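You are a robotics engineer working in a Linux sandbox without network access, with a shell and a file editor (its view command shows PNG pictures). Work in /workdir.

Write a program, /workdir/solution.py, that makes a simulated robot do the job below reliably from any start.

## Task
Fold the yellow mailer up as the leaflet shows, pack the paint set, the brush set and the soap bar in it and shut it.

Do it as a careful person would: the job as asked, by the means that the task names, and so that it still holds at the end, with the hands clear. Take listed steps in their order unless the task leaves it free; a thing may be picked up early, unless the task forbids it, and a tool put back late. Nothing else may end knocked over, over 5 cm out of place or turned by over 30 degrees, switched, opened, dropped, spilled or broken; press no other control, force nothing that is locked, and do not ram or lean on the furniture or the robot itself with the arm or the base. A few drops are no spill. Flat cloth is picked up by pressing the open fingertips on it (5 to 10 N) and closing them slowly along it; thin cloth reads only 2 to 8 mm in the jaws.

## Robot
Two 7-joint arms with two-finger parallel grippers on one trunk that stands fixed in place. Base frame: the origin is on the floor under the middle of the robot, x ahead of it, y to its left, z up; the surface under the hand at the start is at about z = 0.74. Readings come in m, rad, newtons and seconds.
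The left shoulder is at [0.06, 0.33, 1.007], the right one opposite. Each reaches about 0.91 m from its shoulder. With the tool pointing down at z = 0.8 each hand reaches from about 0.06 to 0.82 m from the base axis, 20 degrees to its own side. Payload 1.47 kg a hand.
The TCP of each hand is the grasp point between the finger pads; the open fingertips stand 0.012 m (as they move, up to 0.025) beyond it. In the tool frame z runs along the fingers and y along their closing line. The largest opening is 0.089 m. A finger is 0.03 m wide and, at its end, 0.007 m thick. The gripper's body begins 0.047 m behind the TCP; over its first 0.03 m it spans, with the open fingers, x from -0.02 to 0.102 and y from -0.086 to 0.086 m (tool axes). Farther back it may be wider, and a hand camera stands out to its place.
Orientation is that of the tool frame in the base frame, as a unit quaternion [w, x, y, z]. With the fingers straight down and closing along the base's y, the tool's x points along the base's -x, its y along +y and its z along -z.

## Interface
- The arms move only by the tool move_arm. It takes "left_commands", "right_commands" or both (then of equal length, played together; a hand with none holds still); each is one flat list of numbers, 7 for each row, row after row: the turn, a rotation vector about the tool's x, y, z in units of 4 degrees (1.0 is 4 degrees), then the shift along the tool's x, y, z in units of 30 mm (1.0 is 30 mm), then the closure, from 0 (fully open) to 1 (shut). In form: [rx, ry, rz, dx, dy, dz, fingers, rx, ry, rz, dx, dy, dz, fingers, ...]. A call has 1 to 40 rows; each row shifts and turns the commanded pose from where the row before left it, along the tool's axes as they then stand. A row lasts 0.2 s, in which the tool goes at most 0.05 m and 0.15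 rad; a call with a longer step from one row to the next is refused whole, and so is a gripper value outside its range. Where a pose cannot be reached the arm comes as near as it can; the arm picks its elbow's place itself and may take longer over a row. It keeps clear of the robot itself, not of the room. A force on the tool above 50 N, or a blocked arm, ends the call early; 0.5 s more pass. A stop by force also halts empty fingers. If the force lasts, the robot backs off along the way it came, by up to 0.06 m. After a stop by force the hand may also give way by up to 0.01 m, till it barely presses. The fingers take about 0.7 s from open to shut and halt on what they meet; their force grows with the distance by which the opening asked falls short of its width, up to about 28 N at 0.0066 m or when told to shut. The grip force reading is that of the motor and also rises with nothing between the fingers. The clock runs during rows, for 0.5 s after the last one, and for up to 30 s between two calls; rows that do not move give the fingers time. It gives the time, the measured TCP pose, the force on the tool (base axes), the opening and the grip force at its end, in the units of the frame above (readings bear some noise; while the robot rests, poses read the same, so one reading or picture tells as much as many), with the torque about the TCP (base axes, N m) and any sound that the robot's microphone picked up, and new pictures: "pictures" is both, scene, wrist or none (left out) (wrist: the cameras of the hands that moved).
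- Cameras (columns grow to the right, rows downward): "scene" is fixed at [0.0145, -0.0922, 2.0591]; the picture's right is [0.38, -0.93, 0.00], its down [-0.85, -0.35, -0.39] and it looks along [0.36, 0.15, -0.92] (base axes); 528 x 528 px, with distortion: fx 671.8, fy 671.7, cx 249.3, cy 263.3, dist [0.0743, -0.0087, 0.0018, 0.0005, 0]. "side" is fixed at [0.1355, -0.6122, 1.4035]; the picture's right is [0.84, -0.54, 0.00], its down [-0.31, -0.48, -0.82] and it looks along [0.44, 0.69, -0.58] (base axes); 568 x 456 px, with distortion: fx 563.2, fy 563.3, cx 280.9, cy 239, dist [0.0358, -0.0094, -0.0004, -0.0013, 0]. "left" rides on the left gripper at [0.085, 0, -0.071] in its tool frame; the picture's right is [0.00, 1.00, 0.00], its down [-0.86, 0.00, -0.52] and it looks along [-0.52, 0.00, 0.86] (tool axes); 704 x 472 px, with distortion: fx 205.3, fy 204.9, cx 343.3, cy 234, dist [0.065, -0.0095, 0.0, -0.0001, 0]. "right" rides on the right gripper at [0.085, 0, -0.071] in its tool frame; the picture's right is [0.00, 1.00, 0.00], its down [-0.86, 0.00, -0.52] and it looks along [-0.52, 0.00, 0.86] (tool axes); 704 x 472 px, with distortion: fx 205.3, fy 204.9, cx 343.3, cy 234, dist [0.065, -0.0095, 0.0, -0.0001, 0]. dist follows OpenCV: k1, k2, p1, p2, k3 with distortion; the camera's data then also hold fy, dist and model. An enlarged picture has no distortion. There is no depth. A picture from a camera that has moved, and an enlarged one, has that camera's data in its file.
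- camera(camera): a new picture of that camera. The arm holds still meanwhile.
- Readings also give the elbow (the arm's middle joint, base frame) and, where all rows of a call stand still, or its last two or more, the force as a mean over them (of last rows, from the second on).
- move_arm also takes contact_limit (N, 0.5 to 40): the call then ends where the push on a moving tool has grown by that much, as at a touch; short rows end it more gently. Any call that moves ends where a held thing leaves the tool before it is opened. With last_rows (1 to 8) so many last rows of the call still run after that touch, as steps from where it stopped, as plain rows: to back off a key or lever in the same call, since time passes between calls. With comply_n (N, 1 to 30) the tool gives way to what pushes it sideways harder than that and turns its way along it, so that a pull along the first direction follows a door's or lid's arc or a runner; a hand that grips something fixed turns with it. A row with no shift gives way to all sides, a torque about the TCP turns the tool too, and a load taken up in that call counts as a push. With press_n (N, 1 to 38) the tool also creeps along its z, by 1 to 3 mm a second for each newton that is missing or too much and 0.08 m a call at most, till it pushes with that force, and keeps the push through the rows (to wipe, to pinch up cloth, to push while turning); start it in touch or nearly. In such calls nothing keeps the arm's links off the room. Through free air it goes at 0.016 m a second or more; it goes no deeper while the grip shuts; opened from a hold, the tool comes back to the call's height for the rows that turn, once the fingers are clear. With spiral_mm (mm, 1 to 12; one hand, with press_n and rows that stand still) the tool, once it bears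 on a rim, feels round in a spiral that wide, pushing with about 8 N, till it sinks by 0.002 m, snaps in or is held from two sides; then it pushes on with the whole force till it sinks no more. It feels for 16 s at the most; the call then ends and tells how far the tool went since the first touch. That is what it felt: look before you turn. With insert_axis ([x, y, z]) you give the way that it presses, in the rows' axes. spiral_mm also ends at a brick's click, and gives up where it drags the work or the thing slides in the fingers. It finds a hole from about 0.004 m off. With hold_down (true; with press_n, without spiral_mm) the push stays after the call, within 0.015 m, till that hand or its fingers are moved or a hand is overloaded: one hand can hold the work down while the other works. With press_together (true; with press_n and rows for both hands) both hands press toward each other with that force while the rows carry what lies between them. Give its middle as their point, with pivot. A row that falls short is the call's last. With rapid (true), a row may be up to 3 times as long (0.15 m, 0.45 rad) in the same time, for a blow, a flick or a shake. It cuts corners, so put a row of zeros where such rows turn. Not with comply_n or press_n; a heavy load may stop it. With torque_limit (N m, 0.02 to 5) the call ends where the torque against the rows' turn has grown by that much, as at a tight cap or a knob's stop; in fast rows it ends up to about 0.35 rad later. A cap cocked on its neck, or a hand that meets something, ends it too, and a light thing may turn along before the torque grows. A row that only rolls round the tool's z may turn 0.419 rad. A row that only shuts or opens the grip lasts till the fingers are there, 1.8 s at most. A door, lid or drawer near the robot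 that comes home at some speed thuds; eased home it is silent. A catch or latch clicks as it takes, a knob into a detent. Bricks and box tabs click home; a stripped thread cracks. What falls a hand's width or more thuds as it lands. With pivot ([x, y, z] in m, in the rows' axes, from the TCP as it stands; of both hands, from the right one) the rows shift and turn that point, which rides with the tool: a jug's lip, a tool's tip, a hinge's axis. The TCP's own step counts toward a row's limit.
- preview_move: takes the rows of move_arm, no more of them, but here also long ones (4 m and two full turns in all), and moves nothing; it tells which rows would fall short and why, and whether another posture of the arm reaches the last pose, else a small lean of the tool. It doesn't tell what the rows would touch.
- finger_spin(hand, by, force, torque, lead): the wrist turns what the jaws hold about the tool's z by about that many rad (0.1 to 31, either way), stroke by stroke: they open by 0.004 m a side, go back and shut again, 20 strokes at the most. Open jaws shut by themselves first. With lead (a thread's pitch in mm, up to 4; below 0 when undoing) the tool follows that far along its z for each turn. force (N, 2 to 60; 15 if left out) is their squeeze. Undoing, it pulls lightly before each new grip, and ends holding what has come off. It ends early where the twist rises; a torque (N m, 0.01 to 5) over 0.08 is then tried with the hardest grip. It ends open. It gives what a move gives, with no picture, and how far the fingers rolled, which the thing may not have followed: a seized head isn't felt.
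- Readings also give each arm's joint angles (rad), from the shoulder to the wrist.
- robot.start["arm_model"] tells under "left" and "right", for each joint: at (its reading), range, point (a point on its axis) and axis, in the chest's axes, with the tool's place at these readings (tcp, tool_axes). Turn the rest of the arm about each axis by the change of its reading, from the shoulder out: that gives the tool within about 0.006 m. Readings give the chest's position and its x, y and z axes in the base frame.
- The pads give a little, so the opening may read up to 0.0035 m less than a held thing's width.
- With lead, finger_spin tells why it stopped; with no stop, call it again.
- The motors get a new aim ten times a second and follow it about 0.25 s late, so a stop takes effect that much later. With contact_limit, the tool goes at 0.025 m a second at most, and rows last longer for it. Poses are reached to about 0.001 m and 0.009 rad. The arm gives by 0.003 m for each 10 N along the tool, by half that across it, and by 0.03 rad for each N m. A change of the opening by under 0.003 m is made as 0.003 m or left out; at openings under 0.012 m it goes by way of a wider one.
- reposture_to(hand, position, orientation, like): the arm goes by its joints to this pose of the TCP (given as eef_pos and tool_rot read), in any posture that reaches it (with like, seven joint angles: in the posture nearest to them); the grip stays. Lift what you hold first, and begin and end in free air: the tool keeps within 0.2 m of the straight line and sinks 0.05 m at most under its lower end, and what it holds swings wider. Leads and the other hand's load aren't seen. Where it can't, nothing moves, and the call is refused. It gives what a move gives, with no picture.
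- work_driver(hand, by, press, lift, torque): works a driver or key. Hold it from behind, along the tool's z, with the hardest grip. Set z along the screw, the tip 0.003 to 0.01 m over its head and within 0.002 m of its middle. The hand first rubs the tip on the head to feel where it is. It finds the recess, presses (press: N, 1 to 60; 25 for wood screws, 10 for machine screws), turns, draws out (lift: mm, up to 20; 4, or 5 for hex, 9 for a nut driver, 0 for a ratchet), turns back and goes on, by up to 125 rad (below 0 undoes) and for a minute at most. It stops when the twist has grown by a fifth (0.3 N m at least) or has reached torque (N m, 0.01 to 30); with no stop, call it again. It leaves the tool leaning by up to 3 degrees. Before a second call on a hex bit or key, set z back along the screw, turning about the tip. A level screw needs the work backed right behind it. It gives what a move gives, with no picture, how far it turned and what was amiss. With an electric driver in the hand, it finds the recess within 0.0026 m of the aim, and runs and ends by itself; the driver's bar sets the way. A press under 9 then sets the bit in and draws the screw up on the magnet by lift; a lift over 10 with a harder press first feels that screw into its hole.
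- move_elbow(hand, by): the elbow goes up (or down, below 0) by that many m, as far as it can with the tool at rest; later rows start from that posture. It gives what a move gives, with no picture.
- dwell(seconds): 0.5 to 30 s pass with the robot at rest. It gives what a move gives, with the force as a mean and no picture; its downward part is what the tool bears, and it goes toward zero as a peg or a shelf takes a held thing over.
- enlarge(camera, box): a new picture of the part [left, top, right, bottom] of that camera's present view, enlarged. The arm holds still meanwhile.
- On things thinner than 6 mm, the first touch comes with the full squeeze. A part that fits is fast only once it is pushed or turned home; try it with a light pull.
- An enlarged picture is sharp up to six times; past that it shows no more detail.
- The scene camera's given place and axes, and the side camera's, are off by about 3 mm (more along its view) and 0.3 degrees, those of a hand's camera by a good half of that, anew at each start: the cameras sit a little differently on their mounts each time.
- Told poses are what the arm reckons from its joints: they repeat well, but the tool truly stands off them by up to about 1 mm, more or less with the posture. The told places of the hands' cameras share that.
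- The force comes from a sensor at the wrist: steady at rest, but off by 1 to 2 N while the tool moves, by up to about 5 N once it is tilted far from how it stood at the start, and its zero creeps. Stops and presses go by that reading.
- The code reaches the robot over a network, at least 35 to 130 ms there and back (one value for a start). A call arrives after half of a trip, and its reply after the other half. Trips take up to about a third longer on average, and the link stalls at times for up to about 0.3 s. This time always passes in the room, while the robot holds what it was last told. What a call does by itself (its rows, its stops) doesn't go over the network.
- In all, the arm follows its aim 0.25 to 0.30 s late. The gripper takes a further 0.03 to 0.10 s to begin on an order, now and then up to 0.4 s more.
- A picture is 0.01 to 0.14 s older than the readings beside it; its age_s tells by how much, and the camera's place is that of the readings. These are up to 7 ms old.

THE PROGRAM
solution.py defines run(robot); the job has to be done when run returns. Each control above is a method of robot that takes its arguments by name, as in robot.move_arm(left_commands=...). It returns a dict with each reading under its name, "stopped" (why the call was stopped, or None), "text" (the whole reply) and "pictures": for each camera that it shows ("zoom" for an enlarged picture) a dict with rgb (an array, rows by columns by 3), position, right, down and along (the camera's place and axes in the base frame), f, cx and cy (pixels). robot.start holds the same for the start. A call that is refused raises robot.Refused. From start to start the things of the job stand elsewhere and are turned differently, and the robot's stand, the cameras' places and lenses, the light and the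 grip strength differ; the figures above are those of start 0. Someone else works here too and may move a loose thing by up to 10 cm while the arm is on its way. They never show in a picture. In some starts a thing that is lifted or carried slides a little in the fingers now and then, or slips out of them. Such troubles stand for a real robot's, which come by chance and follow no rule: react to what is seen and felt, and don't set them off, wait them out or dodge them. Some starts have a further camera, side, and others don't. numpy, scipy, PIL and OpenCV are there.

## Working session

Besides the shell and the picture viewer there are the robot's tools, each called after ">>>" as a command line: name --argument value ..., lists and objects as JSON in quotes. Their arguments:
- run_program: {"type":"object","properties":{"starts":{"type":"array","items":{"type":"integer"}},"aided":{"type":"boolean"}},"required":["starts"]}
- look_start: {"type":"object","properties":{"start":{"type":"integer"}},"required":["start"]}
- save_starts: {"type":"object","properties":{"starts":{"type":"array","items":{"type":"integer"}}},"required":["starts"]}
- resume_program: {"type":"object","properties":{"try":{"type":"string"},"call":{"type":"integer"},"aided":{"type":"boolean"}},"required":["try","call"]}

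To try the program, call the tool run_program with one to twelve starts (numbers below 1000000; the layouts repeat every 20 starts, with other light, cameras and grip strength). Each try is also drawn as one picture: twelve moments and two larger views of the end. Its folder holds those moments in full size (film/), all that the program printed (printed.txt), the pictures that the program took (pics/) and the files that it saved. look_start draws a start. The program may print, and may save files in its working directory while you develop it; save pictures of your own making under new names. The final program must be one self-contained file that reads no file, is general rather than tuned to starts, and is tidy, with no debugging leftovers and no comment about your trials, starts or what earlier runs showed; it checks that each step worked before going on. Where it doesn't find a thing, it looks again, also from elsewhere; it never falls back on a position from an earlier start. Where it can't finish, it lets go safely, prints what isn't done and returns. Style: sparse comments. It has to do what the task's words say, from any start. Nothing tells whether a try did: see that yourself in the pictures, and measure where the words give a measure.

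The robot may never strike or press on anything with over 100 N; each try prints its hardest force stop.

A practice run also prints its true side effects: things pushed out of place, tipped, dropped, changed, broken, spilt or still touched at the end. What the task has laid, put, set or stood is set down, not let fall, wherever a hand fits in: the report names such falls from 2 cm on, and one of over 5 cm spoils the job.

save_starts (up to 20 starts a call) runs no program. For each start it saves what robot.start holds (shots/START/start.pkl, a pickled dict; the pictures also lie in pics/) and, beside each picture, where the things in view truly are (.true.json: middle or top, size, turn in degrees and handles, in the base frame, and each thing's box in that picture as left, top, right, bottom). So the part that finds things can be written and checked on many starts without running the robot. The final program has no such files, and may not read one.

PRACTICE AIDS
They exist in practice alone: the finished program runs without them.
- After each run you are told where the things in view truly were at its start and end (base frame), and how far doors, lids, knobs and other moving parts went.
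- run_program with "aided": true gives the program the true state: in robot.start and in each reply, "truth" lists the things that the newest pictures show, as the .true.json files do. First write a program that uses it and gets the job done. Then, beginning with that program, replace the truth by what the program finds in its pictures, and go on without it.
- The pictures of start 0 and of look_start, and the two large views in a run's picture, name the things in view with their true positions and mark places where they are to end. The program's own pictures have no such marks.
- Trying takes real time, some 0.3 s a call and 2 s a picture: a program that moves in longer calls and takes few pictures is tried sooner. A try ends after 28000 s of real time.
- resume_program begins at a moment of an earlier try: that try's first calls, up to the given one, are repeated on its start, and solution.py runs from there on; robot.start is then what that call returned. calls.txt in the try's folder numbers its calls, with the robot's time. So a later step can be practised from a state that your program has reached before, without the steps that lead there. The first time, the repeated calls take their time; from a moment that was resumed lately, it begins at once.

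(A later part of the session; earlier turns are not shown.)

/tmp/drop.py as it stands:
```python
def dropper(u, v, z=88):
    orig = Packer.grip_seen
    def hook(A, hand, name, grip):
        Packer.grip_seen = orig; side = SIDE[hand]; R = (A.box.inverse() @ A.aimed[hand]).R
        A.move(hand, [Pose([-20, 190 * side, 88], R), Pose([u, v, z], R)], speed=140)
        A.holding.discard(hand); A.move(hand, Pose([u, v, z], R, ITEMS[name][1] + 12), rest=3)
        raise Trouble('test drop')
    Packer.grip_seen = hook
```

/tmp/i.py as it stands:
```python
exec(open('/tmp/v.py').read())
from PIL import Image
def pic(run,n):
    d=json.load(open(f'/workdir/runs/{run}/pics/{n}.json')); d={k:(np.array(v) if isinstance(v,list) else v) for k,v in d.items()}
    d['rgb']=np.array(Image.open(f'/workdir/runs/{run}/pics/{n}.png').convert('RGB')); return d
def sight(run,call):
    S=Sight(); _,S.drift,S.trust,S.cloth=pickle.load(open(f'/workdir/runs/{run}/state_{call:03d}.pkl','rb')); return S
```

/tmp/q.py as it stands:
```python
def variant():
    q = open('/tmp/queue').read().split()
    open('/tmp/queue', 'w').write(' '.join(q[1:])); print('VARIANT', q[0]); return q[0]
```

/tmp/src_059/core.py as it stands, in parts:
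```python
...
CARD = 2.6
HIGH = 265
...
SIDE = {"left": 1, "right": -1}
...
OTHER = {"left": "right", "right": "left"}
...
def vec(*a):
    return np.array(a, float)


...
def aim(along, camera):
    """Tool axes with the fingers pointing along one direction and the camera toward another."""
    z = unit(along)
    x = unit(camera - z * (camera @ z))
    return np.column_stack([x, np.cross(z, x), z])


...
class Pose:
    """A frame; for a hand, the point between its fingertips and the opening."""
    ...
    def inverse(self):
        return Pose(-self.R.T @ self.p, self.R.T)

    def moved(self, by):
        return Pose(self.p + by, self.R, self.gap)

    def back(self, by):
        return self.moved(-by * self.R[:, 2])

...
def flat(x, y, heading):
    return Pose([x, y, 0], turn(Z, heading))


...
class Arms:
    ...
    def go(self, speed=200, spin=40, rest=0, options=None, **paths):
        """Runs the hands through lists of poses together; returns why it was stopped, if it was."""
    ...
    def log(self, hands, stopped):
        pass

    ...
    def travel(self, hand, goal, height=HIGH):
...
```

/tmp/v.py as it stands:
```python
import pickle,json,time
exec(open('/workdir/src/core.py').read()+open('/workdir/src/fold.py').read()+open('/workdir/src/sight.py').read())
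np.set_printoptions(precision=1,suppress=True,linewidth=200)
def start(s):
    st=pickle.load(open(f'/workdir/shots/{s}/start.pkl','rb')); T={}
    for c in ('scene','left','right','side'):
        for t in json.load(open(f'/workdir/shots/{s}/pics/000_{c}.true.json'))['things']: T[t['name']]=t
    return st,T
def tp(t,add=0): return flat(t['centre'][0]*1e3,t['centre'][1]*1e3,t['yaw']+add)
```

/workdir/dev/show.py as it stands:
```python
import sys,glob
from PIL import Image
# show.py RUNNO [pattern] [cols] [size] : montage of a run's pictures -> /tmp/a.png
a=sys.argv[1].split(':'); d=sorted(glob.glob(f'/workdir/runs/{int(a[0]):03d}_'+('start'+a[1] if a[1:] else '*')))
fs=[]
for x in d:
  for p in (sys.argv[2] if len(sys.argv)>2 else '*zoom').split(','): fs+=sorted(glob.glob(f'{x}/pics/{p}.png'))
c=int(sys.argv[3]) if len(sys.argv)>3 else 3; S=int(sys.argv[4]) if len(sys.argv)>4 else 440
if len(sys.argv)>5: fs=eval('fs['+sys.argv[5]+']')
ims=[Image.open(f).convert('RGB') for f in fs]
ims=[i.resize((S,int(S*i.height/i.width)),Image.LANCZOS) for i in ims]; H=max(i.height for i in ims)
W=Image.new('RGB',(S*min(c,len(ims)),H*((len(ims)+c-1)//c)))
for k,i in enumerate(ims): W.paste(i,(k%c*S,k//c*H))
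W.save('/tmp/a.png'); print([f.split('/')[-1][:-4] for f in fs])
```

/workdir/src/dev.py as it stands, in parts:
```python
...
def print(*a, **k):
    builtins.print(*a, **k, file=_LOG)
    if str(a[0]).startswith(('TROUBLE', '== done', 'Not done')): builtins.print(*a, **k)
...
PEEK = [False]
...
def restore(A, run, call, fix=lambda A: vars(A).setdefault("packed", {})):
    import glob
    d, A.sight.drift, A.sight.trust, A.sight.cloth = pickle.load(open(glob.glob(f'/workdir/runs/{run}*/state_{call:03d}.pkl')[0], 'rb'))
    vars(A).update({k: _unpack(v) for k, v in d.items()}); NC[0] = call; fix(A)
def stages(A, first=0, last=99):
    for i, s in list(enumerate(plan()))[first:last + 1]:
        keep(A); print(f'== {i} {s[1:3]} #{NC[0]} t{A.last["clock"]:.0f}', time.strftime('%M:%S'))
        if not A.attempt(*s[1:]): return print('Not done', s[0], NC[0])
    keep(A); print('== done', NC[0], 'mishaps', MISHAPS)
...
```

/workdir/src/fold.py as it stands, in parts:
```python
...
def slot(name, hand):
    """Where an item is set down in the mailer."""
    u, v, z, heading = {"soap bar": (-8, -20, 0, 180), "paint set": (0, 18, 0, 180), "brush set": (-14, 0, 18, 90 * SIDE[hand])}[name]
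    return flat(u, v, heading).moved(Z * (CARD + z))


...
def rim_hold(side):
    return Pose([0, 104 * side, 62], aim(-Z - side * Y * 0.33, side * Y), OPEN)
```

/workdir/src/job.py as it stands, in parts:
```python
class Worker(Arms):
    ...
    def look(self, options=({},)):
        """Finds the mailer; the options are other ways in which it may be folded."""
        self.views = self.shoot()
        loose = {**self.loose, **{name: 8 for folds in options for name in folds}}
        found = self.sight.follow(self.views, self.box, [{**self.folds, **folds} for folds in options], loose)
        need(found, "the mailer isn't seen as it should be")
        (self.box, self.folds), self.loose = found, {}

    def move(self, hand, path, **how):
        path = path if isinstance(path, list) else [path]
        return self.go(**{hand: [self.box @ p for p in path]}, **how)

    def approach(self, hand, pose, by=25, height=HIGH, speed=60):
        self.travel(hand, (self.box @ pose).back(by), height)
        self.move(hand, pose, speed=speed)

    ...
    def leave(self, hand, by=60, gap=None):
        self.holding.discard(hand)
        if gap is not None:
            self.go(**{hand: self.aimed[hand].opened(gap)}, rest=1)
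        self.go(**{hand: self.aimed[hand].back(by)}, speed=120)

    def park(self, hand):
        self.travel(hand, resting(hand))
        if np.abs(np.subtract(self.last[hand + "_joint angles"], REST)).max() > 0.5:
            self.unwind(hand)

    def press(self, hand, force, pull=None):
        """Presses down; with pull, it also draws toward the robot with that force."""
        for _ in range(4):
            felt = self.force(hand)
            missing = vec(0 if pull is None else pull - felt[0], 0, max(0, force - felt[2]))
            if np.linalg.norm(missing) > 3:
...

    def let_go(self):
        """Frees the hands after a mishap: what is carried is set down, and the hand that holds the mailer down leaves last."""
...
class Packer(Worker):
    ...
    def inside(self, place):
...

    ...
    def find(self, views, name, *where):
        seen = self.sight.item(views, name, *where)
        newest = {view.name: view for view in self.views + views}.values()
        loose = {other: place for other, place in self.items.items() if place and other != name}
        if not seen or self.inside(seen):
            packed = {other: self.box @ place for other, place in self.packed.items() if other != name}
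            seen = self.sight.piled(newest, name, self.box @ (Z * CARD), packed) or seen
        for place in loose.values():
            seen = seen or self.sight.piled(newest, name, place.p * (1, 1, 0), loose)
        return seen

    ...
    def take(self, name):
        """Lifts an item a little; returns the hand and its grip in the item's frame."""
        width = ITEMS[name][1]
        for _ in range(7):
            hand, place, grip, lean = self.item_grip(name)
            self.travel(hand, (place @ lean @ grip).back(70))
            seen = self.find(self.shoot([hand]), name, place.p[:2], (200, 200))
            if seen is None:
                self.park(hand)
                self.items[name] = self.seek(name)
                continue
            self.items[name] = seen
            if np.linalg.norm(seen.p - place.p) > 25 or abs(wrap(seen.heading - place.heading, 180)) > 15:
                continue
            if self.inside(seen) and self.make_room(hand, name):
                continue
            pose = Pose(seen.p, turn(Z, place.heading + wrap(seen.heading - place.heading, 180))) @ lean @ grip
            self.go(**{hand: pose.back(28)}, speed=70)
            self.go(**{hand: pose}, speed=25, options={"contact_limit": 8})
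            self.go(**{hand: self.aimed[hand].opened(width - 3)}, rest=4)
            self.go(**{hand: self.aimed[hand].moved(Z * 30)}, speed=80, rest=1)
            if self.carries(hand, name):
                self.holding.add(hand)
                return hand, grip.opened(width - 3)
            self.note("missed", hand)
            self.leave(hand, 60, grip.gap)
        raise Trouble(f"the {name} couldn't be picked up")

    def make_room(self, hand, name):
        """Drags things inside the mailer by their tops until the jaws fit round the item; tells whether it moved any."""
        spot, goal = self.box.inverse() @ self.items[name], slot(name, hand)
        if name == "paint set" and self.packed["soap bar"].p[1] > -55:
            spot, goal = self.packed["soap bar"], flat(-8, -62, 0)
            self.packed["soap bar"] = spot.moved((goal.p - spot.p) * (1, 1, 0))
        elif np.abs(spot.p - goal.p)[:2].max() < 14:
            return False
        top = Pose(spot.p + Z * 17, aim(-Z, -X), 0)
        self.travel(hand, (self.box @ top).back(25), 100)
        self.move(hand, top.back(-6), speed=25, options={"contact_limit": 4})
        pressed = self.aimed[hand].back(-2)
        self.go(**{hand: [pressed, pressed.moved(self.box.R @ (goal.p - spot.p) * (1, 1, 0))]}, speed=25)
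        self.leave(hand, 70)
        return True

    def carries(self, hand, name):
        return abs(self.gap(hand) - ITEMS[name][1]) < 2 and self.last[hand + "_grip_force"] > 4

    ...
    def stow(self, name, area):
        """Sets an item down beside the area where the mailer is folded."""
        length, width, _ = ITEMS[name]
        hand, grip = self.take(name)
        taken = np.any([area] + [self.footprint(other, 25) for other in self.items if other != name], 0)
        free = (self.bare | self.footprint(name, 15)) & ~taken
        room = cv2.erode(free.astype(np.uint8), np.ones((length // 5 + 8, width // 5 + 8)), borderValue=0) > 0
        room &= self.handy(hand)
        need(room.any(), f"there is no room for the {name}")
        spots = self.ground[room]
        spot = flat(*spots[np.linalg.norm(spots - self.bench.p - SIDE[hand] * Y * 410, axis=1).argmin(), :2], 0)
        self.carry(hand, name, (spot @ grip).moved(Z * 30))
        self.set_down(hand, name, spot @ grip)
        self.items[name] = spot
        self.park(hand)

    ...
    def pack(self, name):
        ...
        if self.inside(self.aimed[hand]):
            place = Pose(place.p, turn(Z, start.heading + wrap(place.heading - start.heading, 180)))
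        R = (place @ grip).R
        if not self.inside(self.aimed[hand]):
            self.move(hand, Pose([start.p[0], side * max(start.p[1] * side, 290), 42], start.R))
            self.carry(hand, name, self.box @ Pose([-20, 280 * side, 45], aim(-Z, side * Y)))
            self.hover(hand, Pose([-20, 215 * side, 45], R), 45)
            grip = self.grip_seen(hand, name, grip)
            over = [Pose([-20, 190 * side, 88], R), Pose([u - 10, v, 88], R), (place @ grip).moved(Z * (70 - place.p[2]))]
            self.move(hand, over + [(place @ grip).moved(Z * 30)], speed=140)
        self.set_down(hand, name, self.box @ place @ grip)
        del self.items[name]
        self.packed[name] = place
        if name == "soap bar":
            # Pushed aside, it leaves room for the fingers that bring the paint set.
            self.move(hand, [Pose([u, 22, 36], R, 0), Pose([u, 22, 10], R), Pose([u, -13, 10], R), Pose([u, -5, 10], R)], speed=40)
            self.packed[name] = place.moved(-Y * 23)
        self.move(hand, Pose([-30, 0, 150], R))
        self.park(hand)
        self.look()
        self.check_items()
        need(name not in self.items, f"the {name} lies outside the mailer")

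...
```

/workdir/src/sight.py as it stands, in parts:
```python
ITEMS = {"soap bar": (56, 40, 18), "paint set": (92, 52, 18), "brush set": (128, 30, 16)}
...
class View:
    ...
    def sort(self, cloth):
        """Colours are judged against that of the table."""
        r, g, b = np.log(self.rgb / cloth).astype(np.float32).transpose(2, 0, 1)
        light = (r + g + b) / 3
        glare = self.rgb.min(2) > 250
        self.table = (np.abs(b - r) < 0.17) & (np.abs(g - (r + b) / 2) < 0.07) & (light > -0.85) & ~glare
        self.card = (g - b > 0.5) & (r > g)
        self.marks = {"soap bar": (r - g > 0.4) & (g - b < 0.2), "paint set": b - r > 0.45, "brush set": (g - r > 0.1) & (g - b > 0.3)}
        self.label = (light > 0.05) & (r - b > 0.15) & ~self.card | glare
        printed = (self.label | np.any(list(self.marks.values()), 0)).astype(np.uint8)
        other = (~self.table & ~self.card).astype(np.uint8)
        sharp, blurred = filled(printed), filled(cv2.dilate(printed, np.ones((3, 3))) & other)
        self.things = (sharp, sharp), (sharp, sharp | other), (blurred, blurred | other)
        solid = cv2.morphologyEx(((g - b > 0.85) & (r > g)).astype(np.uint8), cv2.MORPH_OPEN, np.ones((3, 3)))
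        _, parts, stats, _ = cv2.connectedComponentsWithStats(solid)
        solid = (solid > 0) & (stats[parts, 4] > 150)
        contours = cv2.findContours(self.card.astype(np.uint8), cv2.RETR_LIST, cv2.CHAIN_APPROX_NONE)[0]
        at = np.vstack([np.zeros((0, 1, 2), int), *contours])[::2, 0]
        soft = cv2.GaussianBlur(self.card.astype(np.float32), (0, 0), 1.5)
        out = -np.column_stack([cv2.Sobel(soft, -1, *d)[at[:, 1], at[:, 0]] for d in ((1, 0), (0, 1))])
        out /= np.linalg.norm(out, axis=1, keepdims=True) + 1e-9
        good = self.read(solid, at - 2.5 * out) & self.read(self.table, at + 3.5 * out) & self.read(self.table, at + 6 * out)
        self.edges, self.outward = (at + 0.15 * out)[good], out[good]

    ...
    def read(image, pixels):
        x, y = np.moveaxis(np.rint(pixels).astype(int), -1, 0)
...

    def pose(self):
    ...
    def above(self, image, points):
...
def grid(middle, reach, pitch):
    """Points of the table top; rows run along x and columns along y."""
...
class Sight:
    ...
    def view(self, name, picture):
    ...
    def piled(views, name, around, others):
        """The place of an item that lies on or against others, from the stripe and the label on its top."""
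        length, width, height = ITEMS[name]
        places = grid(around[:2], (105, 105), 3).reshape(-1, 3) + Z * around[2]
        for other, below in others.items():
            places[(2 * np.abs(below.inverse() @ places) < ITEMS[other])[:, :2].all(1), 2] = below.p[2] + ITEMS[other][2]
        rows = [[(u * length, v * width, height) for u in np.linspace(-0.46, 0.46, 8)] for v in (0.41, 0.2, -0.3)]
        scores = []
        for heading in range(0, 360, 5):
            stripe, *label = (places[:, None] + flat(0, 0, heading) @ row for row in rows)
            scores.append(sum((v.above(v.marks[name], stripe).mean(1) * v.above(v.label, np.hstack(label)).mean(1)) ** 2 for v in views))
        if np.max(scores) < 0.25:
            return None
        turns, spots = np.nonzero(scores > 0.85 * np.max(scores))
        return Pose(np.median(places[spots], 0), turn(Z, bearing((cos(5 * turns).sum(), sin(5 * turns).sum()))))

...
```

```bash
cd /workdir; python3 - <<'E'
p='src/job.py'; s=open(p).read()
def rep(a,b):
    global s
    assert s.count(a)==1,(s.count(a),a)
    s=s.replace(a,b)
a=s.index('    def make_room'); b=s.index('    def carries')
s=s[:a]+'''    def reach(self, hand, pose):
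        """Goes to a pose over an item; over the mailer the hand comes down in front of the lid."""
        if self.inside(pose) and not self.inside(self.aimed[hand]):
            self.travel(hand, Pose(self.box @ vec(-25, 0, 110), pose.R, pose.gap))
        self.travel(hand, pose, 0 if self.inside(pose) else HIGH)

    def centre(self, hand, name):
        """Drags an item that has fallen into the mailer by its top to where the jaws fit round it."""
        spot, holder = self.box.inverse() @ self.items[name], OTHER[hand]
        way = self.box.R @ (slot(name, hand).p - spot.p) * (1, 1, 0)
        self.approach(holder, rim_hold(SIDE[holder]), 30, speed=25)
        self.press(holder, 16)
        top = Pose(spot.p + Z * 12, aim(-Z, -X), 0)
        self.move(hand, top.back(65), rest=2)
        self.move(hand, top, speed=25, options={"contact_limit": 3})
        pressed = self.aimed[hand].back(-1)
        self.go(**{hand: [pressed, pressed.moved(way)]}, speed=25, rest=1)
        self.note("centred", hand, holder)
        self.leave(hand, 70)
        self.leave(holder, 40)
        self.park(holder)
        self.items[name] = self.items[name].moved(way)

'''+s[b:]
rep('''            self.travel(hand, (place @ lean @ grip).back(70))
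''','''            self.reach(hand, (place @ lean @ grip).back(70))
''')
rep('''            if self.inside(seen) and self.make_room(hand, name):
                continue
''','''            if self.inside(seen) and (np.abs(self.box.inverse() @ seen.p - slot(name, hand).p)[:2] > (18, 9)).any():
                self.centre(hand, name)
                continue
''')
rep('''        hand, grip = self.take(name)
        side, place''','''        try:
            hand, grip = self.take(name)
        except Trouble:
            if not self.inside(self.items[name]):
                raise
            print(f"The {name} is left as it has fallen into the mailer.")
            self.packed[name] = self.box.inverse() @ self.items.pop(name)
            return self.let_go()
        side, place''')
rep('''Pose([u, -13, 10], R), Pose([u, -5, 10], R)], speed=40)
            self.packed[name] = place.moved(-Y * 23)''','''Pose([u, -28, 10], R), Pose([u, -20, 10], R)], speed=40)
            self.packed[name] = place.moved(-Y * 38)''')
rep('''        for _ in range(7):
            hand, place, grip, lean''','''        for _ in range(6):
            hand, place, grip, lean''')
open(p,'w').write(s)
E
echo "-10,45 0,12" > /tmp/queue
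(cat /tmp/q.py /tmp/drop.py; cat <<'E'
def trial(A):
    restore(A,'059_start29',338); A.packed={'soap bar': slot('soap bar','left').moved(-Y*38)}; PEEK[0]=['centred']
    R=aim(-Z,-X); u=-8
    A.travel('left', A.box@Pose([-20,0,110],R,0)); A.move('left',[Pose([u, 10, 36], R, 0), Pose([u, 10, 10], R), Pose([u, -28, 10], R), Pose([u, -20, 10], R)], speed=40)
    A.move('left', Pose([-30, 0, 150], R)); A.park('left'); A.look()
    dropper(*eval(variant())); stages(A,8,8)
E
) | ./mk
```

```text
(no output)
```

>>> resume_program --try "059_start29" --call 338 --aided true

```text
start 29: the program ran to its end; ended at 1281 s after 212 calls; force stops 0; side effects: kit paints was dropped, not set down; paint set was let fall 7 cm into its place; picture: runs/070_start29/film.png
truly, at the start (base frame, m): yellow mailer middle [0.59, 0.009, 0.741], turned -129.0 degrees; paint set middle [0.59, 0.293, 0.749], turned 24.0 degrees; yellow mailer inside top [0.593, 0.006, 0.743], turned -129.0 degrees; brush set middle [0.58, -0.431, 0.748], turned 9.0 degrees; soap bar middle [0.772, 0.337, 0.749], turned 107.0 degrees; yellow mailer left front ear middle [0.594, 0.158, 0.741], turned to -0.0 degrees (shut 90.0, open 0.0); yellow mailer front wall middle [0.519, 0.068, 0.741], turned to 0.0 degrees (shut 90.0, open 0.0); yellow mailer right inner wall middle [0.467, -0.141, 0.741], turned to 0.0 degrees (shut 90.0, open 0.0); yellow mailer right wall top middle [0.489, -0.115, 0.741], turned to 0.0 degrees (shut 90.0, open 0.0); yellow mailer right outer wall middle [0.511, -0.088, 0.741], turned to 0.0 degrees (shut 90.0, open 0.0); yellow mailer left outer wall middle [0.67, 0.106, 0.741], turned to 0.0 degrees (shut 90.0, open 0.0); yellow mailer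 left wall top middle [0.692, 0.132, 0.741], turned to 0.0 degrees (shut 90.0, open 0.0); yellow mailer right front ear middle [0.445, -0.023, 0.741], turned to -0.0 degrees (shut 90.0, open 0.0); yellow mailer right back ear middle [0.587, -0.14, 0.741], turned to 0.0 degrees (shut 90.0, open 0.0); yellow mailer left inner wall middle [0.714, 0.159, 0.741], turned to 0.0 degrees (shut 90.0, open 0.0); yellow mailer right lid wing middle [0.667, -0.19, 0.741], turned to 0.0 degrees (shut 90.0, open 0.0)
truly, at the end (base frame, m): yellow mailer middle [0.522, -0.003, 0.741], turned -89.0 degrees; paint set middle [0.516, 0.043, 0.752], turned 180.0 degrees; yellow mailer inside top [0.526, -0.003, 0.743], turned -89.0 degrees; brush set middle [0.58, -0.431, 0.748], turned 9.0 degrees; soap bar middle [0.517, -0.06, 0.752], turned 0.0 degrees; yellow mailer right lid wing middle [0.587, -0.107, 0.865], turned to 0.1 degrees (shut 90.0, open 0.0); yellow mailer left lid wing middle [0.584, 0.104, 0.865], turned to -0.9 degrees (shut 90.0, open 0.0); yellow mailer right wall top middle [0.523, -0.093, 0.804], turned to 91.8 degrees (shut 90.0, open 0.0); yellow mailer left wall top middle [0.52, 0.088, 0.804], turned to 91.7 degrees (shut 90.0, open 0.0); yellow mailer right outer wall middle [0.524, -0.096, 0.773], turned to 89.6 degrees (shut 90.0, open 0.0); yellow mailer left outer wall middle [0.52, 0.091, 0.773], turned to 89.6 degrees (shut 90.0, open 0.0); yellow mailer right inner wall middle [0.523, -0.089, 0.773], turned to 87.5 degrees (shut 90.0, open 0.0); yellow mailer left inner wall middle [0.52, 0.084, 0.773], turned to 87.7 degrees (shut 90.0, open 0.0); yellow mailer tuck flap middle [0.586, -0.002, 0.952], turned to -0.0 degrees (shut 90.0, open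 0.0); yellow mailer lid middle [0.585, -0.002, 0.864], turned to -0.3 degrees (shut 90.0, open 0.0); yellow mailer front wall middle [0.46, -0.004, 0.773], turned to 89.3 degrees (shut 90.0, open 0.0)
truly, parts that move: yellow mailer left front ear turns from 90 (shut) to 0 (open) degrees: -0 at the start, -0 to 89.5 on the way, 89.5 at the end; yellow mailer front wall turns from 90 (shut) to 0 (open) degrees: 0 at the start, 0 to 89.3 on the way, 89.3 at the end; yellow mailer right inner wall turns from 90 (shut) to 0 (open) degrees: 0 at the start, 0 to 87.5 on the way, 87.5 at the end; yellow mailer right wall top turns from 90 (shut) to 0 (open) degrees: 0 at the start, 0 to 91.8 on the way, 91.8 at the end; yellow mailer right outer wall turns from 90 (shut) to 0 (open) degrees: 0 at the start, 0 to 89.6 on the way, 89.6 at the end; yellow mailer left outer wall turns from 90 (shut) to 0 (open) degrees: 0 at the start, 0 to 89.6 on the way, 89.6 at the end; yellow mailer left wall top turns from 90 (shut) to 0 (open) degrees: 0 at the start, 0 to 91.7 on the way, 91.7 at the end; yellow mailer right front ear turns from 90 (shut) to 0 (open) degrees: -0 at the start, -0 to 89.5 on the way, 89.5 at the end
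== done 550 mishaps ['#361 test drop', "#545 the paint set couldn't be picked up"]
```

```bash
cd /workdir && dev/log 070 | cut -c1-260
```

```text
#### runs/070_start29
  look #346 0.96 [523.9  -2.1   1.1] err [1.9 0.9 0.1]  
VARIANT -10,45
== 8 ('pack', ('paint set',)) #346 t722 13:26
   via 0 [498.4 277.4   0. ] from [523. 409.  42.] to [498.4 277.4  45. ] #353
  look #358 0.95 [523.   -1.9   1.2] err [1.  1.1 0.2]  
pack: test drop
  MISHAP #361 l [514.2  43.   87.7] g64.4 F[ 0.1 -0.1  0.4] [ 0.3  0.4  0.3  1.9 -0.1  0.9 -2.5] r [ 399.6 -367.1  288.2] g88.8 F[-0.3  0.5 -0.1] [ 0.  -0.3 -0.4  2.2  0.4  1.5  1.1]
   truly  soap bar [517. -60.  12.] paint set [516.  43.  12.] brush set [ 580. -431.    8.]
 #368 reposture left [ 0.1 -0.3 -0.5  2.3  0.4  1.4  1.1]
  look #372 0.93 [523.9  -2.3   1.2] err [1.9 0.7 0.2]  
The paint set is left as it has fallen into the mailer.
  MISHAP #545 l [399.5 368.2 267.1] g87.6 F[-0.1 -0.6  0.5] [ 0.2 -0.3 -0.6  2.3  0.4  1.4  1.1] r [ 399.9 -370.1  265.3] g88.8 F[-0.4  0.1 -0.5] [ 0.  -0.3 -0.5  2.3  0.4  1.4  1.1]
   truly  soap bar [517. -60.  12.] paint set [516.  43.  12.] brush set [ 580. -431.    8.]
== done 550 mishaps ['#361 test drop', "#545 the paint set couldn't be picked up"]
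```

```bash
cd /workdir && ls runs/070*/pics | grep png | tr '\n' ' ' | cut -c1-900; python3 dev/show.py 70 '*_left' 4 450 10:18
```

```text
384_right.png 390_scene.png 391_left.png 392_right.png 394_left.png 402_scene.png 403_left.png 404_right.png 408_scene.png 409_left.png 410_right.png 416_scene.png 417_left.png 418_right.png 420_left.png 422_scene.png 423_left.png 424_right.png 427_scene.png 428_left.png 432_scene.png 433_left.png 436_scene.png 437_right.png 440_scene.png 441_left.png 444_scene.png 445_right.png 449_left.png 451_scene.png 452_left.png 453_right.png 456_scene.png 457_left.png 461_scene.png 462_left.png 465_scene.png 466_right.png 469_scene.png 470_left.png 473_scene.png 474_right.png 478_left.png 480_scene.png 481_left.png 482_right.png 485_scene.png 486_left.png 490_scene.png 491_left.png 494_scene.png 495_right.png 498_scene.png 499_left.png 502_scene.png 503_right.png 507_left.png 509_scene.png 510_left.png 511_right.png 514_scene.png 515_left.png 519_scene.png 520_left.png 523_scene.png 524_right.png 
['449_left', '452_left', '457_left', '462_left', '470_left', '478_left', '481_left', '486_left']
```

View /tmp/a.png

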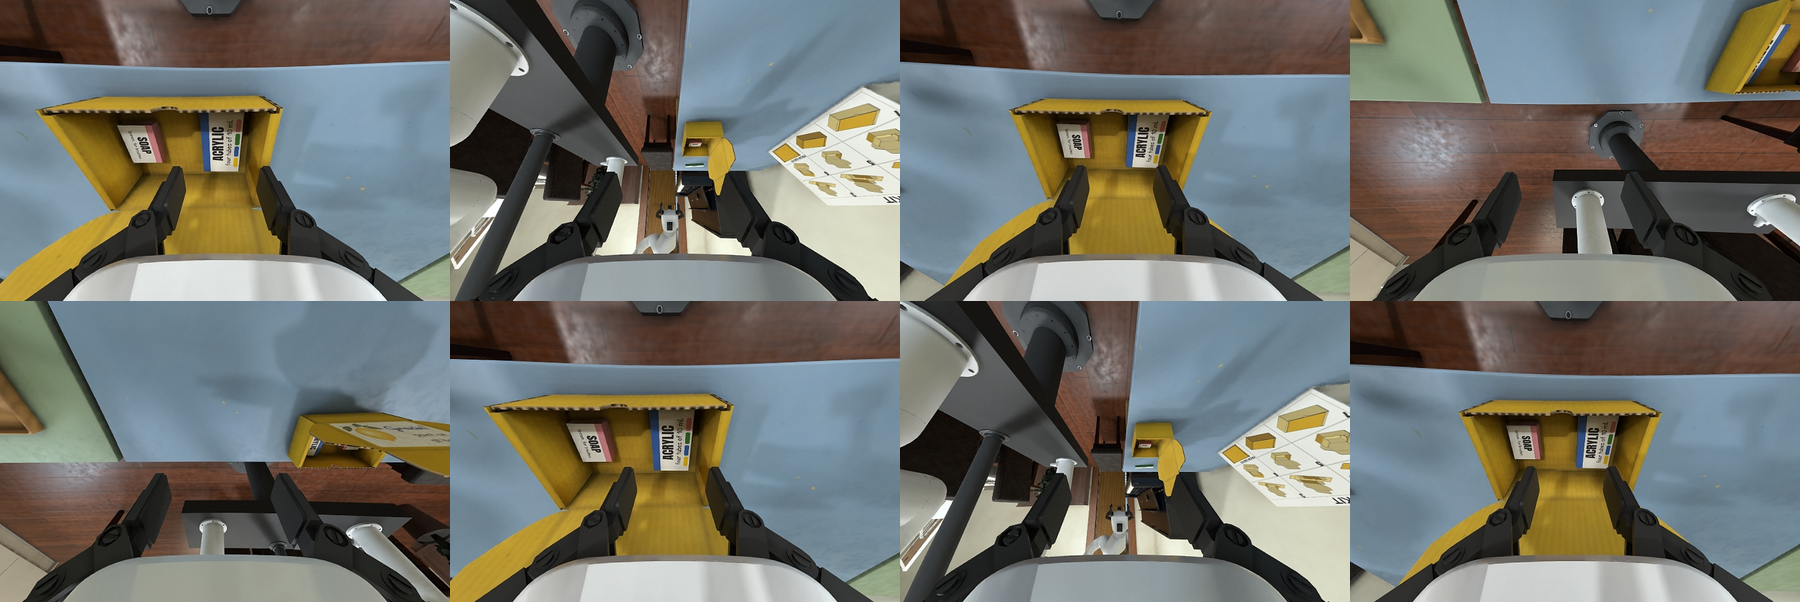

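```bash
cd /workdir && cat > /tmp/t10.py <<'E'
exec(open('/tmp/i.py').read())
run='070_start29'; S=sight(run,346)
out=[]
for n in ('449_left','457_left','451_scene','456_scene'):
    v=S.view(n.split('_')[1],pic(run,n))
    r,g,b=np.log(v.rgb/S.cloth[v.name]).transpose(2,0,1)
    for what,p in (('label',(516,38,20.6)),('label2',(500,55,20.6)),('stripe',(516,21.5,20.6)),('floor',(520,-10,2.6)),('soap',(517,-72,20.6)),('soapstripe',(517,-43.5,20.6))):
        pts=grid(p[:2],(12,2),1).reshape(-1,3)+Z*p[2]
        q=lambda im:np.percentile(v.above(im,pts),[25,75])
        print(n,what,'light',q((r+g+b)/3).round(2).tolist(),'r-b',q(r-b).round(2).tolist(),'g-b',q(g-b).round(2).tolist(),'r-g',q(r-g).round(2).tolist())
E
python3 /tmp/t10.py
```

```text
449_left label light [-0.92, -0.01] r-b [0.36, 0.39] g-b [0.15, 0.17] r-g [0.2, 0.22]
449_left label2 light [-0.55, 0.09] r-b [0.4, 0.72] g-b [0.19, 0.41] r-g [0.21, 0.31]
449_left stripe light [-0.49, -0.48] r-b [-0.59, -0.44] g-b [-0.36, -0.29] r-g [-0.23, -0.15]
449_left floor light [-0.56, -0.39] r-b [1.58, 1.61] g-b [1.17, 1.2] r-g [0.41, 0.43]
449_left soap light [0.22, 0.24] r-b [0.38, 0.39] g-b [0.19, 0.19] r-g [0.2, 0.2]
449_left soapstripe light [-0.0, 0.01] r-b [0.7, 0.71] g-b [0.09, 0.09] r-g [0.61, 0.61]
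457_left label light [-0.94, -0.06] r-b [0.37, 0.4] g-b [0.16, 0.18] r-g [0.2, 0.22]
457_left label2 light [-0.61, -0.01] r-b [0.41, 0.74] g-b [0.2, 0.43] r-g [0.21, 0.31]
457_left stripe light [-0.52, -0.49] r-b [-0.59, -0.48] g-b [-0.36, -0.31] r-g [-0.23, -0.16]
457_left floor light [-0.55, -0.43] r-b [1.59, 1.64] g-b [1.18, 1.23] r-g [0.41, 0.42]
457_left soap light [0.15, 0.18] r-b [0.39, 0.39] g-b [0.19, 0.19] r-g [0.2, 0.2]
457_left soapstripe light [-0.07, -0.05] r-b [0.7, 0.71] g-b [0.09, 0.1] r-g [0.61, 0.61]
451_scene label light [-0.44, -0.05] r-b [0.42, 0.49] g-b [0.2, 0.24] r-g [0.22, 0.24]
451_scene label2 light [-0.32, 0.14] r-b [0.46, 0.68] g-b [0.24, 0.38] r-g [0.22, 0.3]
451_scene stripe light [-0.41, -0.39] r-b [-0.41, -0.3] g-b [-0.27, -0.22] r-g [-0.14, -0.08]
451_scene floor light [-0.51, -0.39] r-b [1.64, 1.71] g-b [1.21, 1.28] r-g [0.42, 0.43]
451_scene soap light [0.21, 0.25] r-b [0.42, 0.43] g-b [0.21, 0.22] r-g [0.21, 0.21]
451_scene soapstripe light [-0.01, 0.03] r-b [0.73, 0.78] g-b [0.16, 0.2] r-g [0.57, 0.58]
456_scene label light [0.55, 0.56] r-b [0.31, 0.32] g-b [0.14, 0.15] r-g [0.17, 0.17]
456_scene label2 light [0.56, 0.58] r-b [0.29, 0.29] g-b [0.13, 0.13] r-g [0.16, 0.16]
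456_scene stripe light [0.55, 0.6] r-b [0.29, 0.3] g-b [0.13, 0.13] r-g [0.16, 0.17]
456_scene floor light [0.5, 0.59] r-b [0.3, 0.31] g-b [0.13, 0.14] r-g [0.16, 0.17]
456_scene soap light [0.26, 0.29] r-b [0.39, 0.4] g-b [0.2, 0.2] r-g [0.19, 0.2]
456_scene soapstripe light [-0.02, 0.06] r-b [0.68, 0.72] g-b [0.14, 0.18] r-g [0.53, 0.57]
```

```bash
cd /workdir && python3 - <<'E'
p='src/sight.py'; s=open(p).read()
def rep(a,b):
    global s
    assert s.count(a)==1,(s.count(a),a)
    s=s.replace(a,b)
rep('''        printed = (self.label''','''        # In the mailer's shade only the hues are left to go by.
        self.pale = (r - b > 0.2) & (g - b > 0.04) & (g - b < 0.5) & (r - g < 0.36) & (light > -0.9) | glare
        self.stripes = {**self.marks, "paint set": b - r > 0.27}
        printed = (self.label''')
rep('''(v.above(v.marks[name], stripe).mean(1) * v.above(v.label, np.hstack(label)).mean(1))''','''(v.above(v.stripes[name], stripe).mean(1) * v.above(v.pale, np.hstack(label)).mean(1))''')
rep('''        if np.max(scores) < 0.25:''','''        Sight.top = np.max(scores)
        if np.max(scores) < 0.25:''')
open(p,'w').write(s)
E
cat > /tmp/t9.py <<'E'
exec(open('/tmp/i.py').read())
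import glob
def go(run,call,names,truth,soap=-45):
    S=sight(run,call); box=flat(522,0,0)
    vs=[S.view(n.split('_')[1],pic(run,n)) for n in names]; o=[]
    for name in ITEMS:
        r=S.piled(vs,name,box.p+Z*CARD,{'soap bar':box@flat(-8,soap,180).moved(Z*CARD)} if name!='soap bar' else {})
        o.append(f"{name[:5]} {Sight.top:.2f} {r and (r.p,round(r.heading))}")
    print(names,truth,*o)
for n in (['449_left'],['457_left'],['451_scene'],['451_scene','452_left','453_right'],['456_scene'],['462_left'],['470_left']): go('070_start29',346,n,'soap 517,-60 paint 516,43',-58)
for n in (['395_scene'],['422_left'],['430_left'],['433_scene']): go('059_start29',338,n,'soap 518,-40 paint 527,12')
print('looks')
for f in sorted(glob.glob('runs/059_start[23][2378]/look_*.pkl')):
    d=pickle.load(open(f,'rb'))
    if d['folds']['left inner']<45 or d['folds']['lid']>10 or int(f[-7:-4])%3: continue
    S=Sight(); S.drift,S.cloth=d['drift'],d['cloth']; vs=[S.view(n,p) for n,p in d['pictures'].items()]; box=flat(*d['box'][0][:2],d['box'][1]); o=[]
    for name in ITEMS:
        r=S.piled(vs,name,box.p+Z*CARD,{'paint set':box@slot('paint set','left')} if name=='brush set' else {})
        o.append(f"{name[:5]} {Sight.top:.2f} {r and ((box.inverse()@r).p,round(r.heading))}")
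    print(f[5:],*o)
E
python3 /tmp/t9.py
```

```text
['449_left'] soap 517,-60 paint 516,43 soap  1.00 (array([516. , -60. ,   2.6]), 0) paint 0.67 (array([516. ,  43.5,   2.6]), -179) brush 0.01 None
['457_left'] soap 517,-60 paint 516,43 soap  0.88 (array([516. , -58.5,   2.6]), 0) paint 0.67 (array([516. ,  45. ,   2.6]), 180) brush 0.01 None
['451_scene'] soap 517,-60 paint 516,43 soap  0.56 (array([517.5, -63. ,   2.6]), 0) paint 0.43 (array([514.5,  42. ,   2.6]), -179) brush 0.00 None
['451_scene', '452_left', '453_right'] soap 517,-60 paint 516,43 soap  0.95 (array([517.5, -63. ,   2.6]), 0) paint 0.43 (array([514.5,  42. ,   2.6]), -179) brush 0.00 None
['456_scene'] soap 517,-60 paint 516,43 soap  0.43 (array([517.5, -61.5,   2.6]), 1) paint 0.02 None brush 0.00 None
['462_left'] soap 517,-60 paint 516,43 soap  0.00 None paint 0.07 None brush 0.00 None
['470_left'] soap 517,-60 paint 516,43 soap  0.00 None paint 0.01 None brush 0.00 None
['395_scene'] soap 518,-40 paint 527,12 soap  0.77 (array([516. , -42. ,   2.6]), 0) paint 0.56 (array([525. ,  12. ,   2.6]), -176) brush 0.00 None
['422_left'] soap 518,-40 paint 527,12 soap  1.00 (array([516. , -39. ,   2.6]), 0) paint 0.88 (array([525. ,  12. ,   2.6]), -178) brush 0.01 None
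['430_left'] soap 518,-40 paint 527,12 soap  1.00 (array([519. , -33. ,   2.6]), 2) paint 0.88 (array([528. ,  12. ,   2.6]), -178) brush 0.01 None
['433_scene'] soap 518,-40 paint 527,12 soap  1.00 (array([519. , -36. ,   2.6]), 0) paint 0.49 (array([529.5,  12. ,   2.6]), -178) brush 0.00 None
looks
059_start22/look_255.pkl soap  0.04 None paint 0.00 None brush 0.00 None
059_start22/look_267.pkl soap  0.43 (array([ -3.1, -45. ,   2.6]), -178) paint 0.00 None brush 0.00 None
059_start22/look_279.pkl soap  0.56 (array([ -6.3, -42. ,   2.6]), -179) paint 0.00 None brush 0.00 None
059_start22/look_303.pkl soap  0.56 (array([ -6.3, -45. ,   2.6]), 178) paint 0.77 (array([-1.4, 18. ,  2.6]), 180) brush 0.15 None
059_start22/look_315.pkl soap  0.02 None paint 0.19 None brush 0.14 None
059_start28/look_285.pkl soap  0.00 None paint 0.00 None brush 0.00 None
059_start28/look_297.pkl soap  0.56 (array([ -6.1, -45. ,   2.6]), -178) paint 0.00 None brush 0.00 None
059_start28/look_309.pkl soap  0.67 (array([ -3.2, -42. ,   2.6]), -175) paint 0.00 None brush 0.00 None
059_start28/look_321.pkl soap  0.56 (array([ -4.7, -46.5,   2.6]), 178) paint 0.02 None brush 0.00 None
059_start28/look_351.pkl soap  0.09 None paint 0.55 (array([-11.9,  16.6,   2.6]), 0) brush 2.00 (array([-13.5,  -7.4,  11.6]), -90)
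059_start32/look_321.pkl soap  0.01 None paint 0.81 (array([ 0.2, 18. ,  2.6]), 180) brush 0.70 (array([-18.1,  -8.8,   2.6]), 90)
059_start33/look_300.pkl soap  0.00 None paint 0.00 None brush 0.00 None
059_start33/look_312.pkl soap  0.39 (array([ -6.3, -45. ,   2.6]), 2) paint 0.00 None brush 0.00 None
059_start33/look_324.pkl soap  0.39 (array([ -9.4, -41.9,   2.6]), -1) paint 0.00 None brush 0.00 None
059_start33/look_336.pkl soap  0.43 (array([ -9.5, -44.9,   2.6]), 0) paint 0.49 (array([ 0.2, 18. ,  2.6]), 180) brush 0.00 None
059_start33/look_348.pkl soap  0.89 (array([ -6.5, -44.9,   2.6]), -2) paint 0.77 (array([-2.8, 18. ,  2.6]), 180) brush 0.15 None
059_start37/look_351.pkl soap  0.39 (array([ -9.4, -44.9,   2.6]), 0) paint 0.00 None brush 0.00 None
059_start37/look_363.pkl soap  0.43 (array([ -9.5, -44.9,   2.6]), 1) paint 0.00 None brush 0.00 None
059_start37/look_375.pkl soap  0.56 (array([ -4.9, -48. ,   2.6]), 0) paint 0.56 (array([-2.9, 18. ,  2.6]), 180) brush 0.00 None
059_start37/look_387.pkl soap  1.02 (array([ -8. , -47.9,   2.6]), -5) paint 0.77 (array([ 0.2, 18. ,  2.6]), -179) brush 0.15 None
059_start38/look_273.pkl soap  0.00 None paint 0.00 None brush 0.00 None
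059_start38/look_285.pkl soap  0.00 None paint 0.00 None brush 0.00 None
059_start38/look_297.pkl soap  0.39 (array([ -6. , -45. ,   2.6]), 180) paint 0.00 None brush 0.00 None
```

```bash
cd /workdir && sed -i '/Sight.top = /d' src/sight.py && sed -i 's/self.box @ (Z \* CARD), packed)/self.box @ (Z * slot(name, "left").p), packed)/' src/job.py && echo "-10,45 0,12" > /tmp/queue
(cat /tmp/q.py /tmp/drop.py; cat <<'E'
def trial(A):
    restore(A,'070_start29',346); PEEK[0]=['centred']
    dropper(*eval(variant())); stages(A,8,8)
E
) | ./mk
```

```text
(no output)
```

>>> resume_program --try "070_start29" --call 346 --aided true

```text
start 29: the program ran to its end; ended at 823 s after 59 calls; force stops 0; side effects: kit paints was dropped, not set down; paint set was let fall 7 cm into its place; picture: runs/071_start29/film.png
truly, at the start (base frame, m): yellow mailer middle [0.59, 0.009, 0.741], turned -129.0 degrees; paint set middle [0.59, 0.293, 0.749], turned 24.0 degrees; yellow mailer inside top [0.593, 0.006, 0.743], turned -129.0 degrees; brush set middle [0.58, -0.431, 0.748], turned 9.0 degrees; soap bar middle [0.772, 0.337, 0.749], turned 107.0 degrees; yellow mailer left front ear middle [0.594, 0.158, 0.741], turned to -0.0 degrees (shut 90.0, open 0.0); yellow mailer front wall middle [0.519, 0.068, 0.741], turned to 0.0 degrees (shut 90.0, open 0.0); yellow mailer right inner wall middle [0.467, -0.141, 0.741], turned to 0.0 degrees (shut 90.0, open 0.0); yellow mailer right wall top middle [0.489, -0.115, 0.741], turned to 0.0 degrees (shut 90.0, open 0.0); yellow mailer right outer wall middle [0.511, -0.088, 0.741], turned to 0.0 degrees (shut 90.0, open 0.0); yellow mailer left outer wall middle [0.67, 0.106, 0.741],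 turned to 0.0 degrees (shut 90.0, open 0.0); yellow mailer left wall top middle [0.692, 0.132, 0.741], turned to 0.0 degrees (shut 90.0, open 0.0); yellow mailer right front ear middle [0.445, -0.023, 0.741], turned to -0.0 degrees (shut 90.0, open 0.0); yellow mailer right back ear middle [0.587, -0.14, 0.741], turned to 0.0 degrees (shut 90.0, open 0.0); yellow mailer left inner wall middle [0.714, 0.159, 0.741], turned to 0.0 degrees (shut 90.0, open 0.0); yellow mailer right lid wing middle [0.667, -0.19, 0.741], turned to 0.0 degrees (shut 90.0, open 0.0)
truly, at the end (base frame, m): yellow mailer middle [0.532, -0.005, 0.741], turned -82.0 degrees; paint set middle [0.525, 0.015, 0.752], turned -178.0 degrees; yellow mailer inside top [0.536, -0.005, 0.743], turned -82.0 degrees; brush set middle [0.58, -0.431, 0.748], turned 9.0 degrees; soap bar middle [0.535, -0.064, 0.752], turned 8.0 degrees; yellow mailer left lid wing middle [0.583, 0.108, 0.865], turned to -0.9 degrees (shut 90.0, open 0.0); yellow mailer right lid wing middle [0.611, -0.101, 0.865], turned to -1.5 degrees (shut 90.0, open 0.0); yellow mailer left wall top middle [0.52, 0.084, 0.804], turned to 91.7 degrees (shut 90.0, open 0.0); yellow mailer right wall top middle [0.544, -0.095, 0.804], turned to 91.8 degrees (shut 90.0, open 0.0); yellow mailer left outer wall middle [0.519, 0.087, 0.773], turned to 89.6 degrees (shut 90.0, open 0.0); yellow mailer right outer wall middle [0.544, -0.098, 0.773], turned to 89.6 degrees (shut 90.0, open 0.0); yellow mailer left inner wall middle [0.52, 0.08, 0.773], turned to 87.6 degrees (shut 90.0, open 0.0); yellow mailer right inner wall middle [0.543, -0.091, 0.773], turned to 87.5 degrees (shut 90.0, open 0.0); yellow mailer tuck flap middle [0.6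, 0.004, 0.952], turned to 0.0 degrees (shut 90.0, open 0.0); yellow mailer front wall middle [0.471, -0.013, 0.773], turned to 89.4 degrees (shut 90.0, open 0.0); yellow mailer lid middle [0.596, 0.003, 0.864], turned to -1.5 degrees (shut 90.0, open 0.0)
truly, parts that move: yellow mailer left front ear turns from 90 (shut) to 0 (open) degrees: -0 at the start, -0 to 89.5 on the way, 89.5 at the end; yellow mailer front wall turns from 90 (shut) to 0 (open) degrees: 0 at the start, 0 to 89.4 on the way, 89.4 at the end; yellow mailer right inner wall turns from 90 (shut) to 0 (open) degrees: 0 at the start, 0 to 87.5 on the way, 87.5 at the end; yellow mailer right wall top turns from 90 (shut) to 0 (open) degrees: 0 at the start, 0 to 91.8 on the way, 91.8 at the end; yellow mailer right outer wall turns from 90 (shut) to 0 (open) degrees: 0 at the start, 0 to 89.7 on the way, 89.6 at the end; yellow mailer left outer wall turns from 90 (shut) to 0 (open) degrees: 0 at the start, 0 to 89.6 on the way, 89.6 at the end; yellow mailer left wall top turns from 90 (shut) to 0 (open) degrees: 0 at the start, 0 to 91.7 on the way, 91.7 at the end; yellow mailer right front ear turns from 90 (shut) to 0 (open) degrees: -0 at the start, -0 to 89.6 on the way, 89.5 at the end
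== done 405 mishaps ['#361 test drop']
```

```bash
cd /workdir && dev/log 071 | cut -c1-260
```

```text
#### runs/071_start29
VARIANT -10,45
== 8 ('pack', ('paint set',)) #346 t723 26:49
   via 0 [498.4 277.4   0. ] from [520.  409.8  42. ] to [498.4 277.4  45. ] #353
  look #358 0.95 [522.9  -1.9   1.2] err [0.9 1.1 0.2]  
pack: test drop
  MISHAP #361 l [513.9  42.9  88.4] g64.4 F[0.1 0.1 0.5] [ 0.3  0.4  0.3  1.9 -0.2  0.9 -2.4] r [ 399.6 -367.1  288.2] g88.8 F[-0.3  0.6 -0.4] [ 0.  -0.3 -0.4  2.2  0.4  1.5  1.1]
   truly  soap bar [517. -60.  12.] paint set [512.  43.  12.] brush set [ 580. -431.    8.]
 #368 reposture left [ 0.1 -0.3 -0.5  2.3  0.4  1.4  1.1]
  look #372 0.94 [523.6  -2.5   1.2] err [1.6 0.5 0.2]  
   centred #387 l [ 0.4 18.7 20.7] g0.0 F[-0.6  1.7  4. ] r [   0.5 -104.2   63. ] g88.8 F[-0.5  0.   0.9] [531.  -5.   7.] back:89.1 front:89.4 lbe:89.5 lfe:89.5 li:87.7 lo:89.6 lt:91.7 lid:-2.1 rfe:89.5 ri:87.5 rw:-2.3 ro:89.6 rt:91.8 TAB v85.3 z0.3
   down paint set #398 l [-0.4 17.7  8.5] g52.4 F[ 0.3  0.  -0.2]
  look #405 0.94 [533.5  -5.    8.1] err [1.5 0.  0.1]  
== done 405 mishaps ['#361 test drop']
```

```bash
cd /workdir; python3 - <<'E'
p='src/job.py'; s=open(p).read()
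def rep(a,b):
    global s
    assert s.count(a)==1,(s.count(a),a)
    s=s.replace(a,b)
rep('''            over = [Pose([-20, 190 * side, 88], R), Pose([u - 10, v, 88], R), (place @ grip).moved(Z * (70 - place.p[2]))]
            self.move(hand, over + [(place @ grip).moved(Z * 30)], speed=140)
''','''            over = (place @ grip).moved(Z * (75 - place.p[2]))
            self.move(hand, [over.moved(vec(-20 - u, 190 * side - v, 0)), over.moved(vec(-6, 12 * side, 0)), (place @ grip).moved(Z * 25)], speed=170)
''')
open(p,'w').write(s)
E
echo "def trial(A): PEEK[0]=['held','low','pinched','swept']; stages(A)" | ./mk && rm -rf /tmp/src_072 && cp -r src /tmp/src_072
```

```text
(no output)
```

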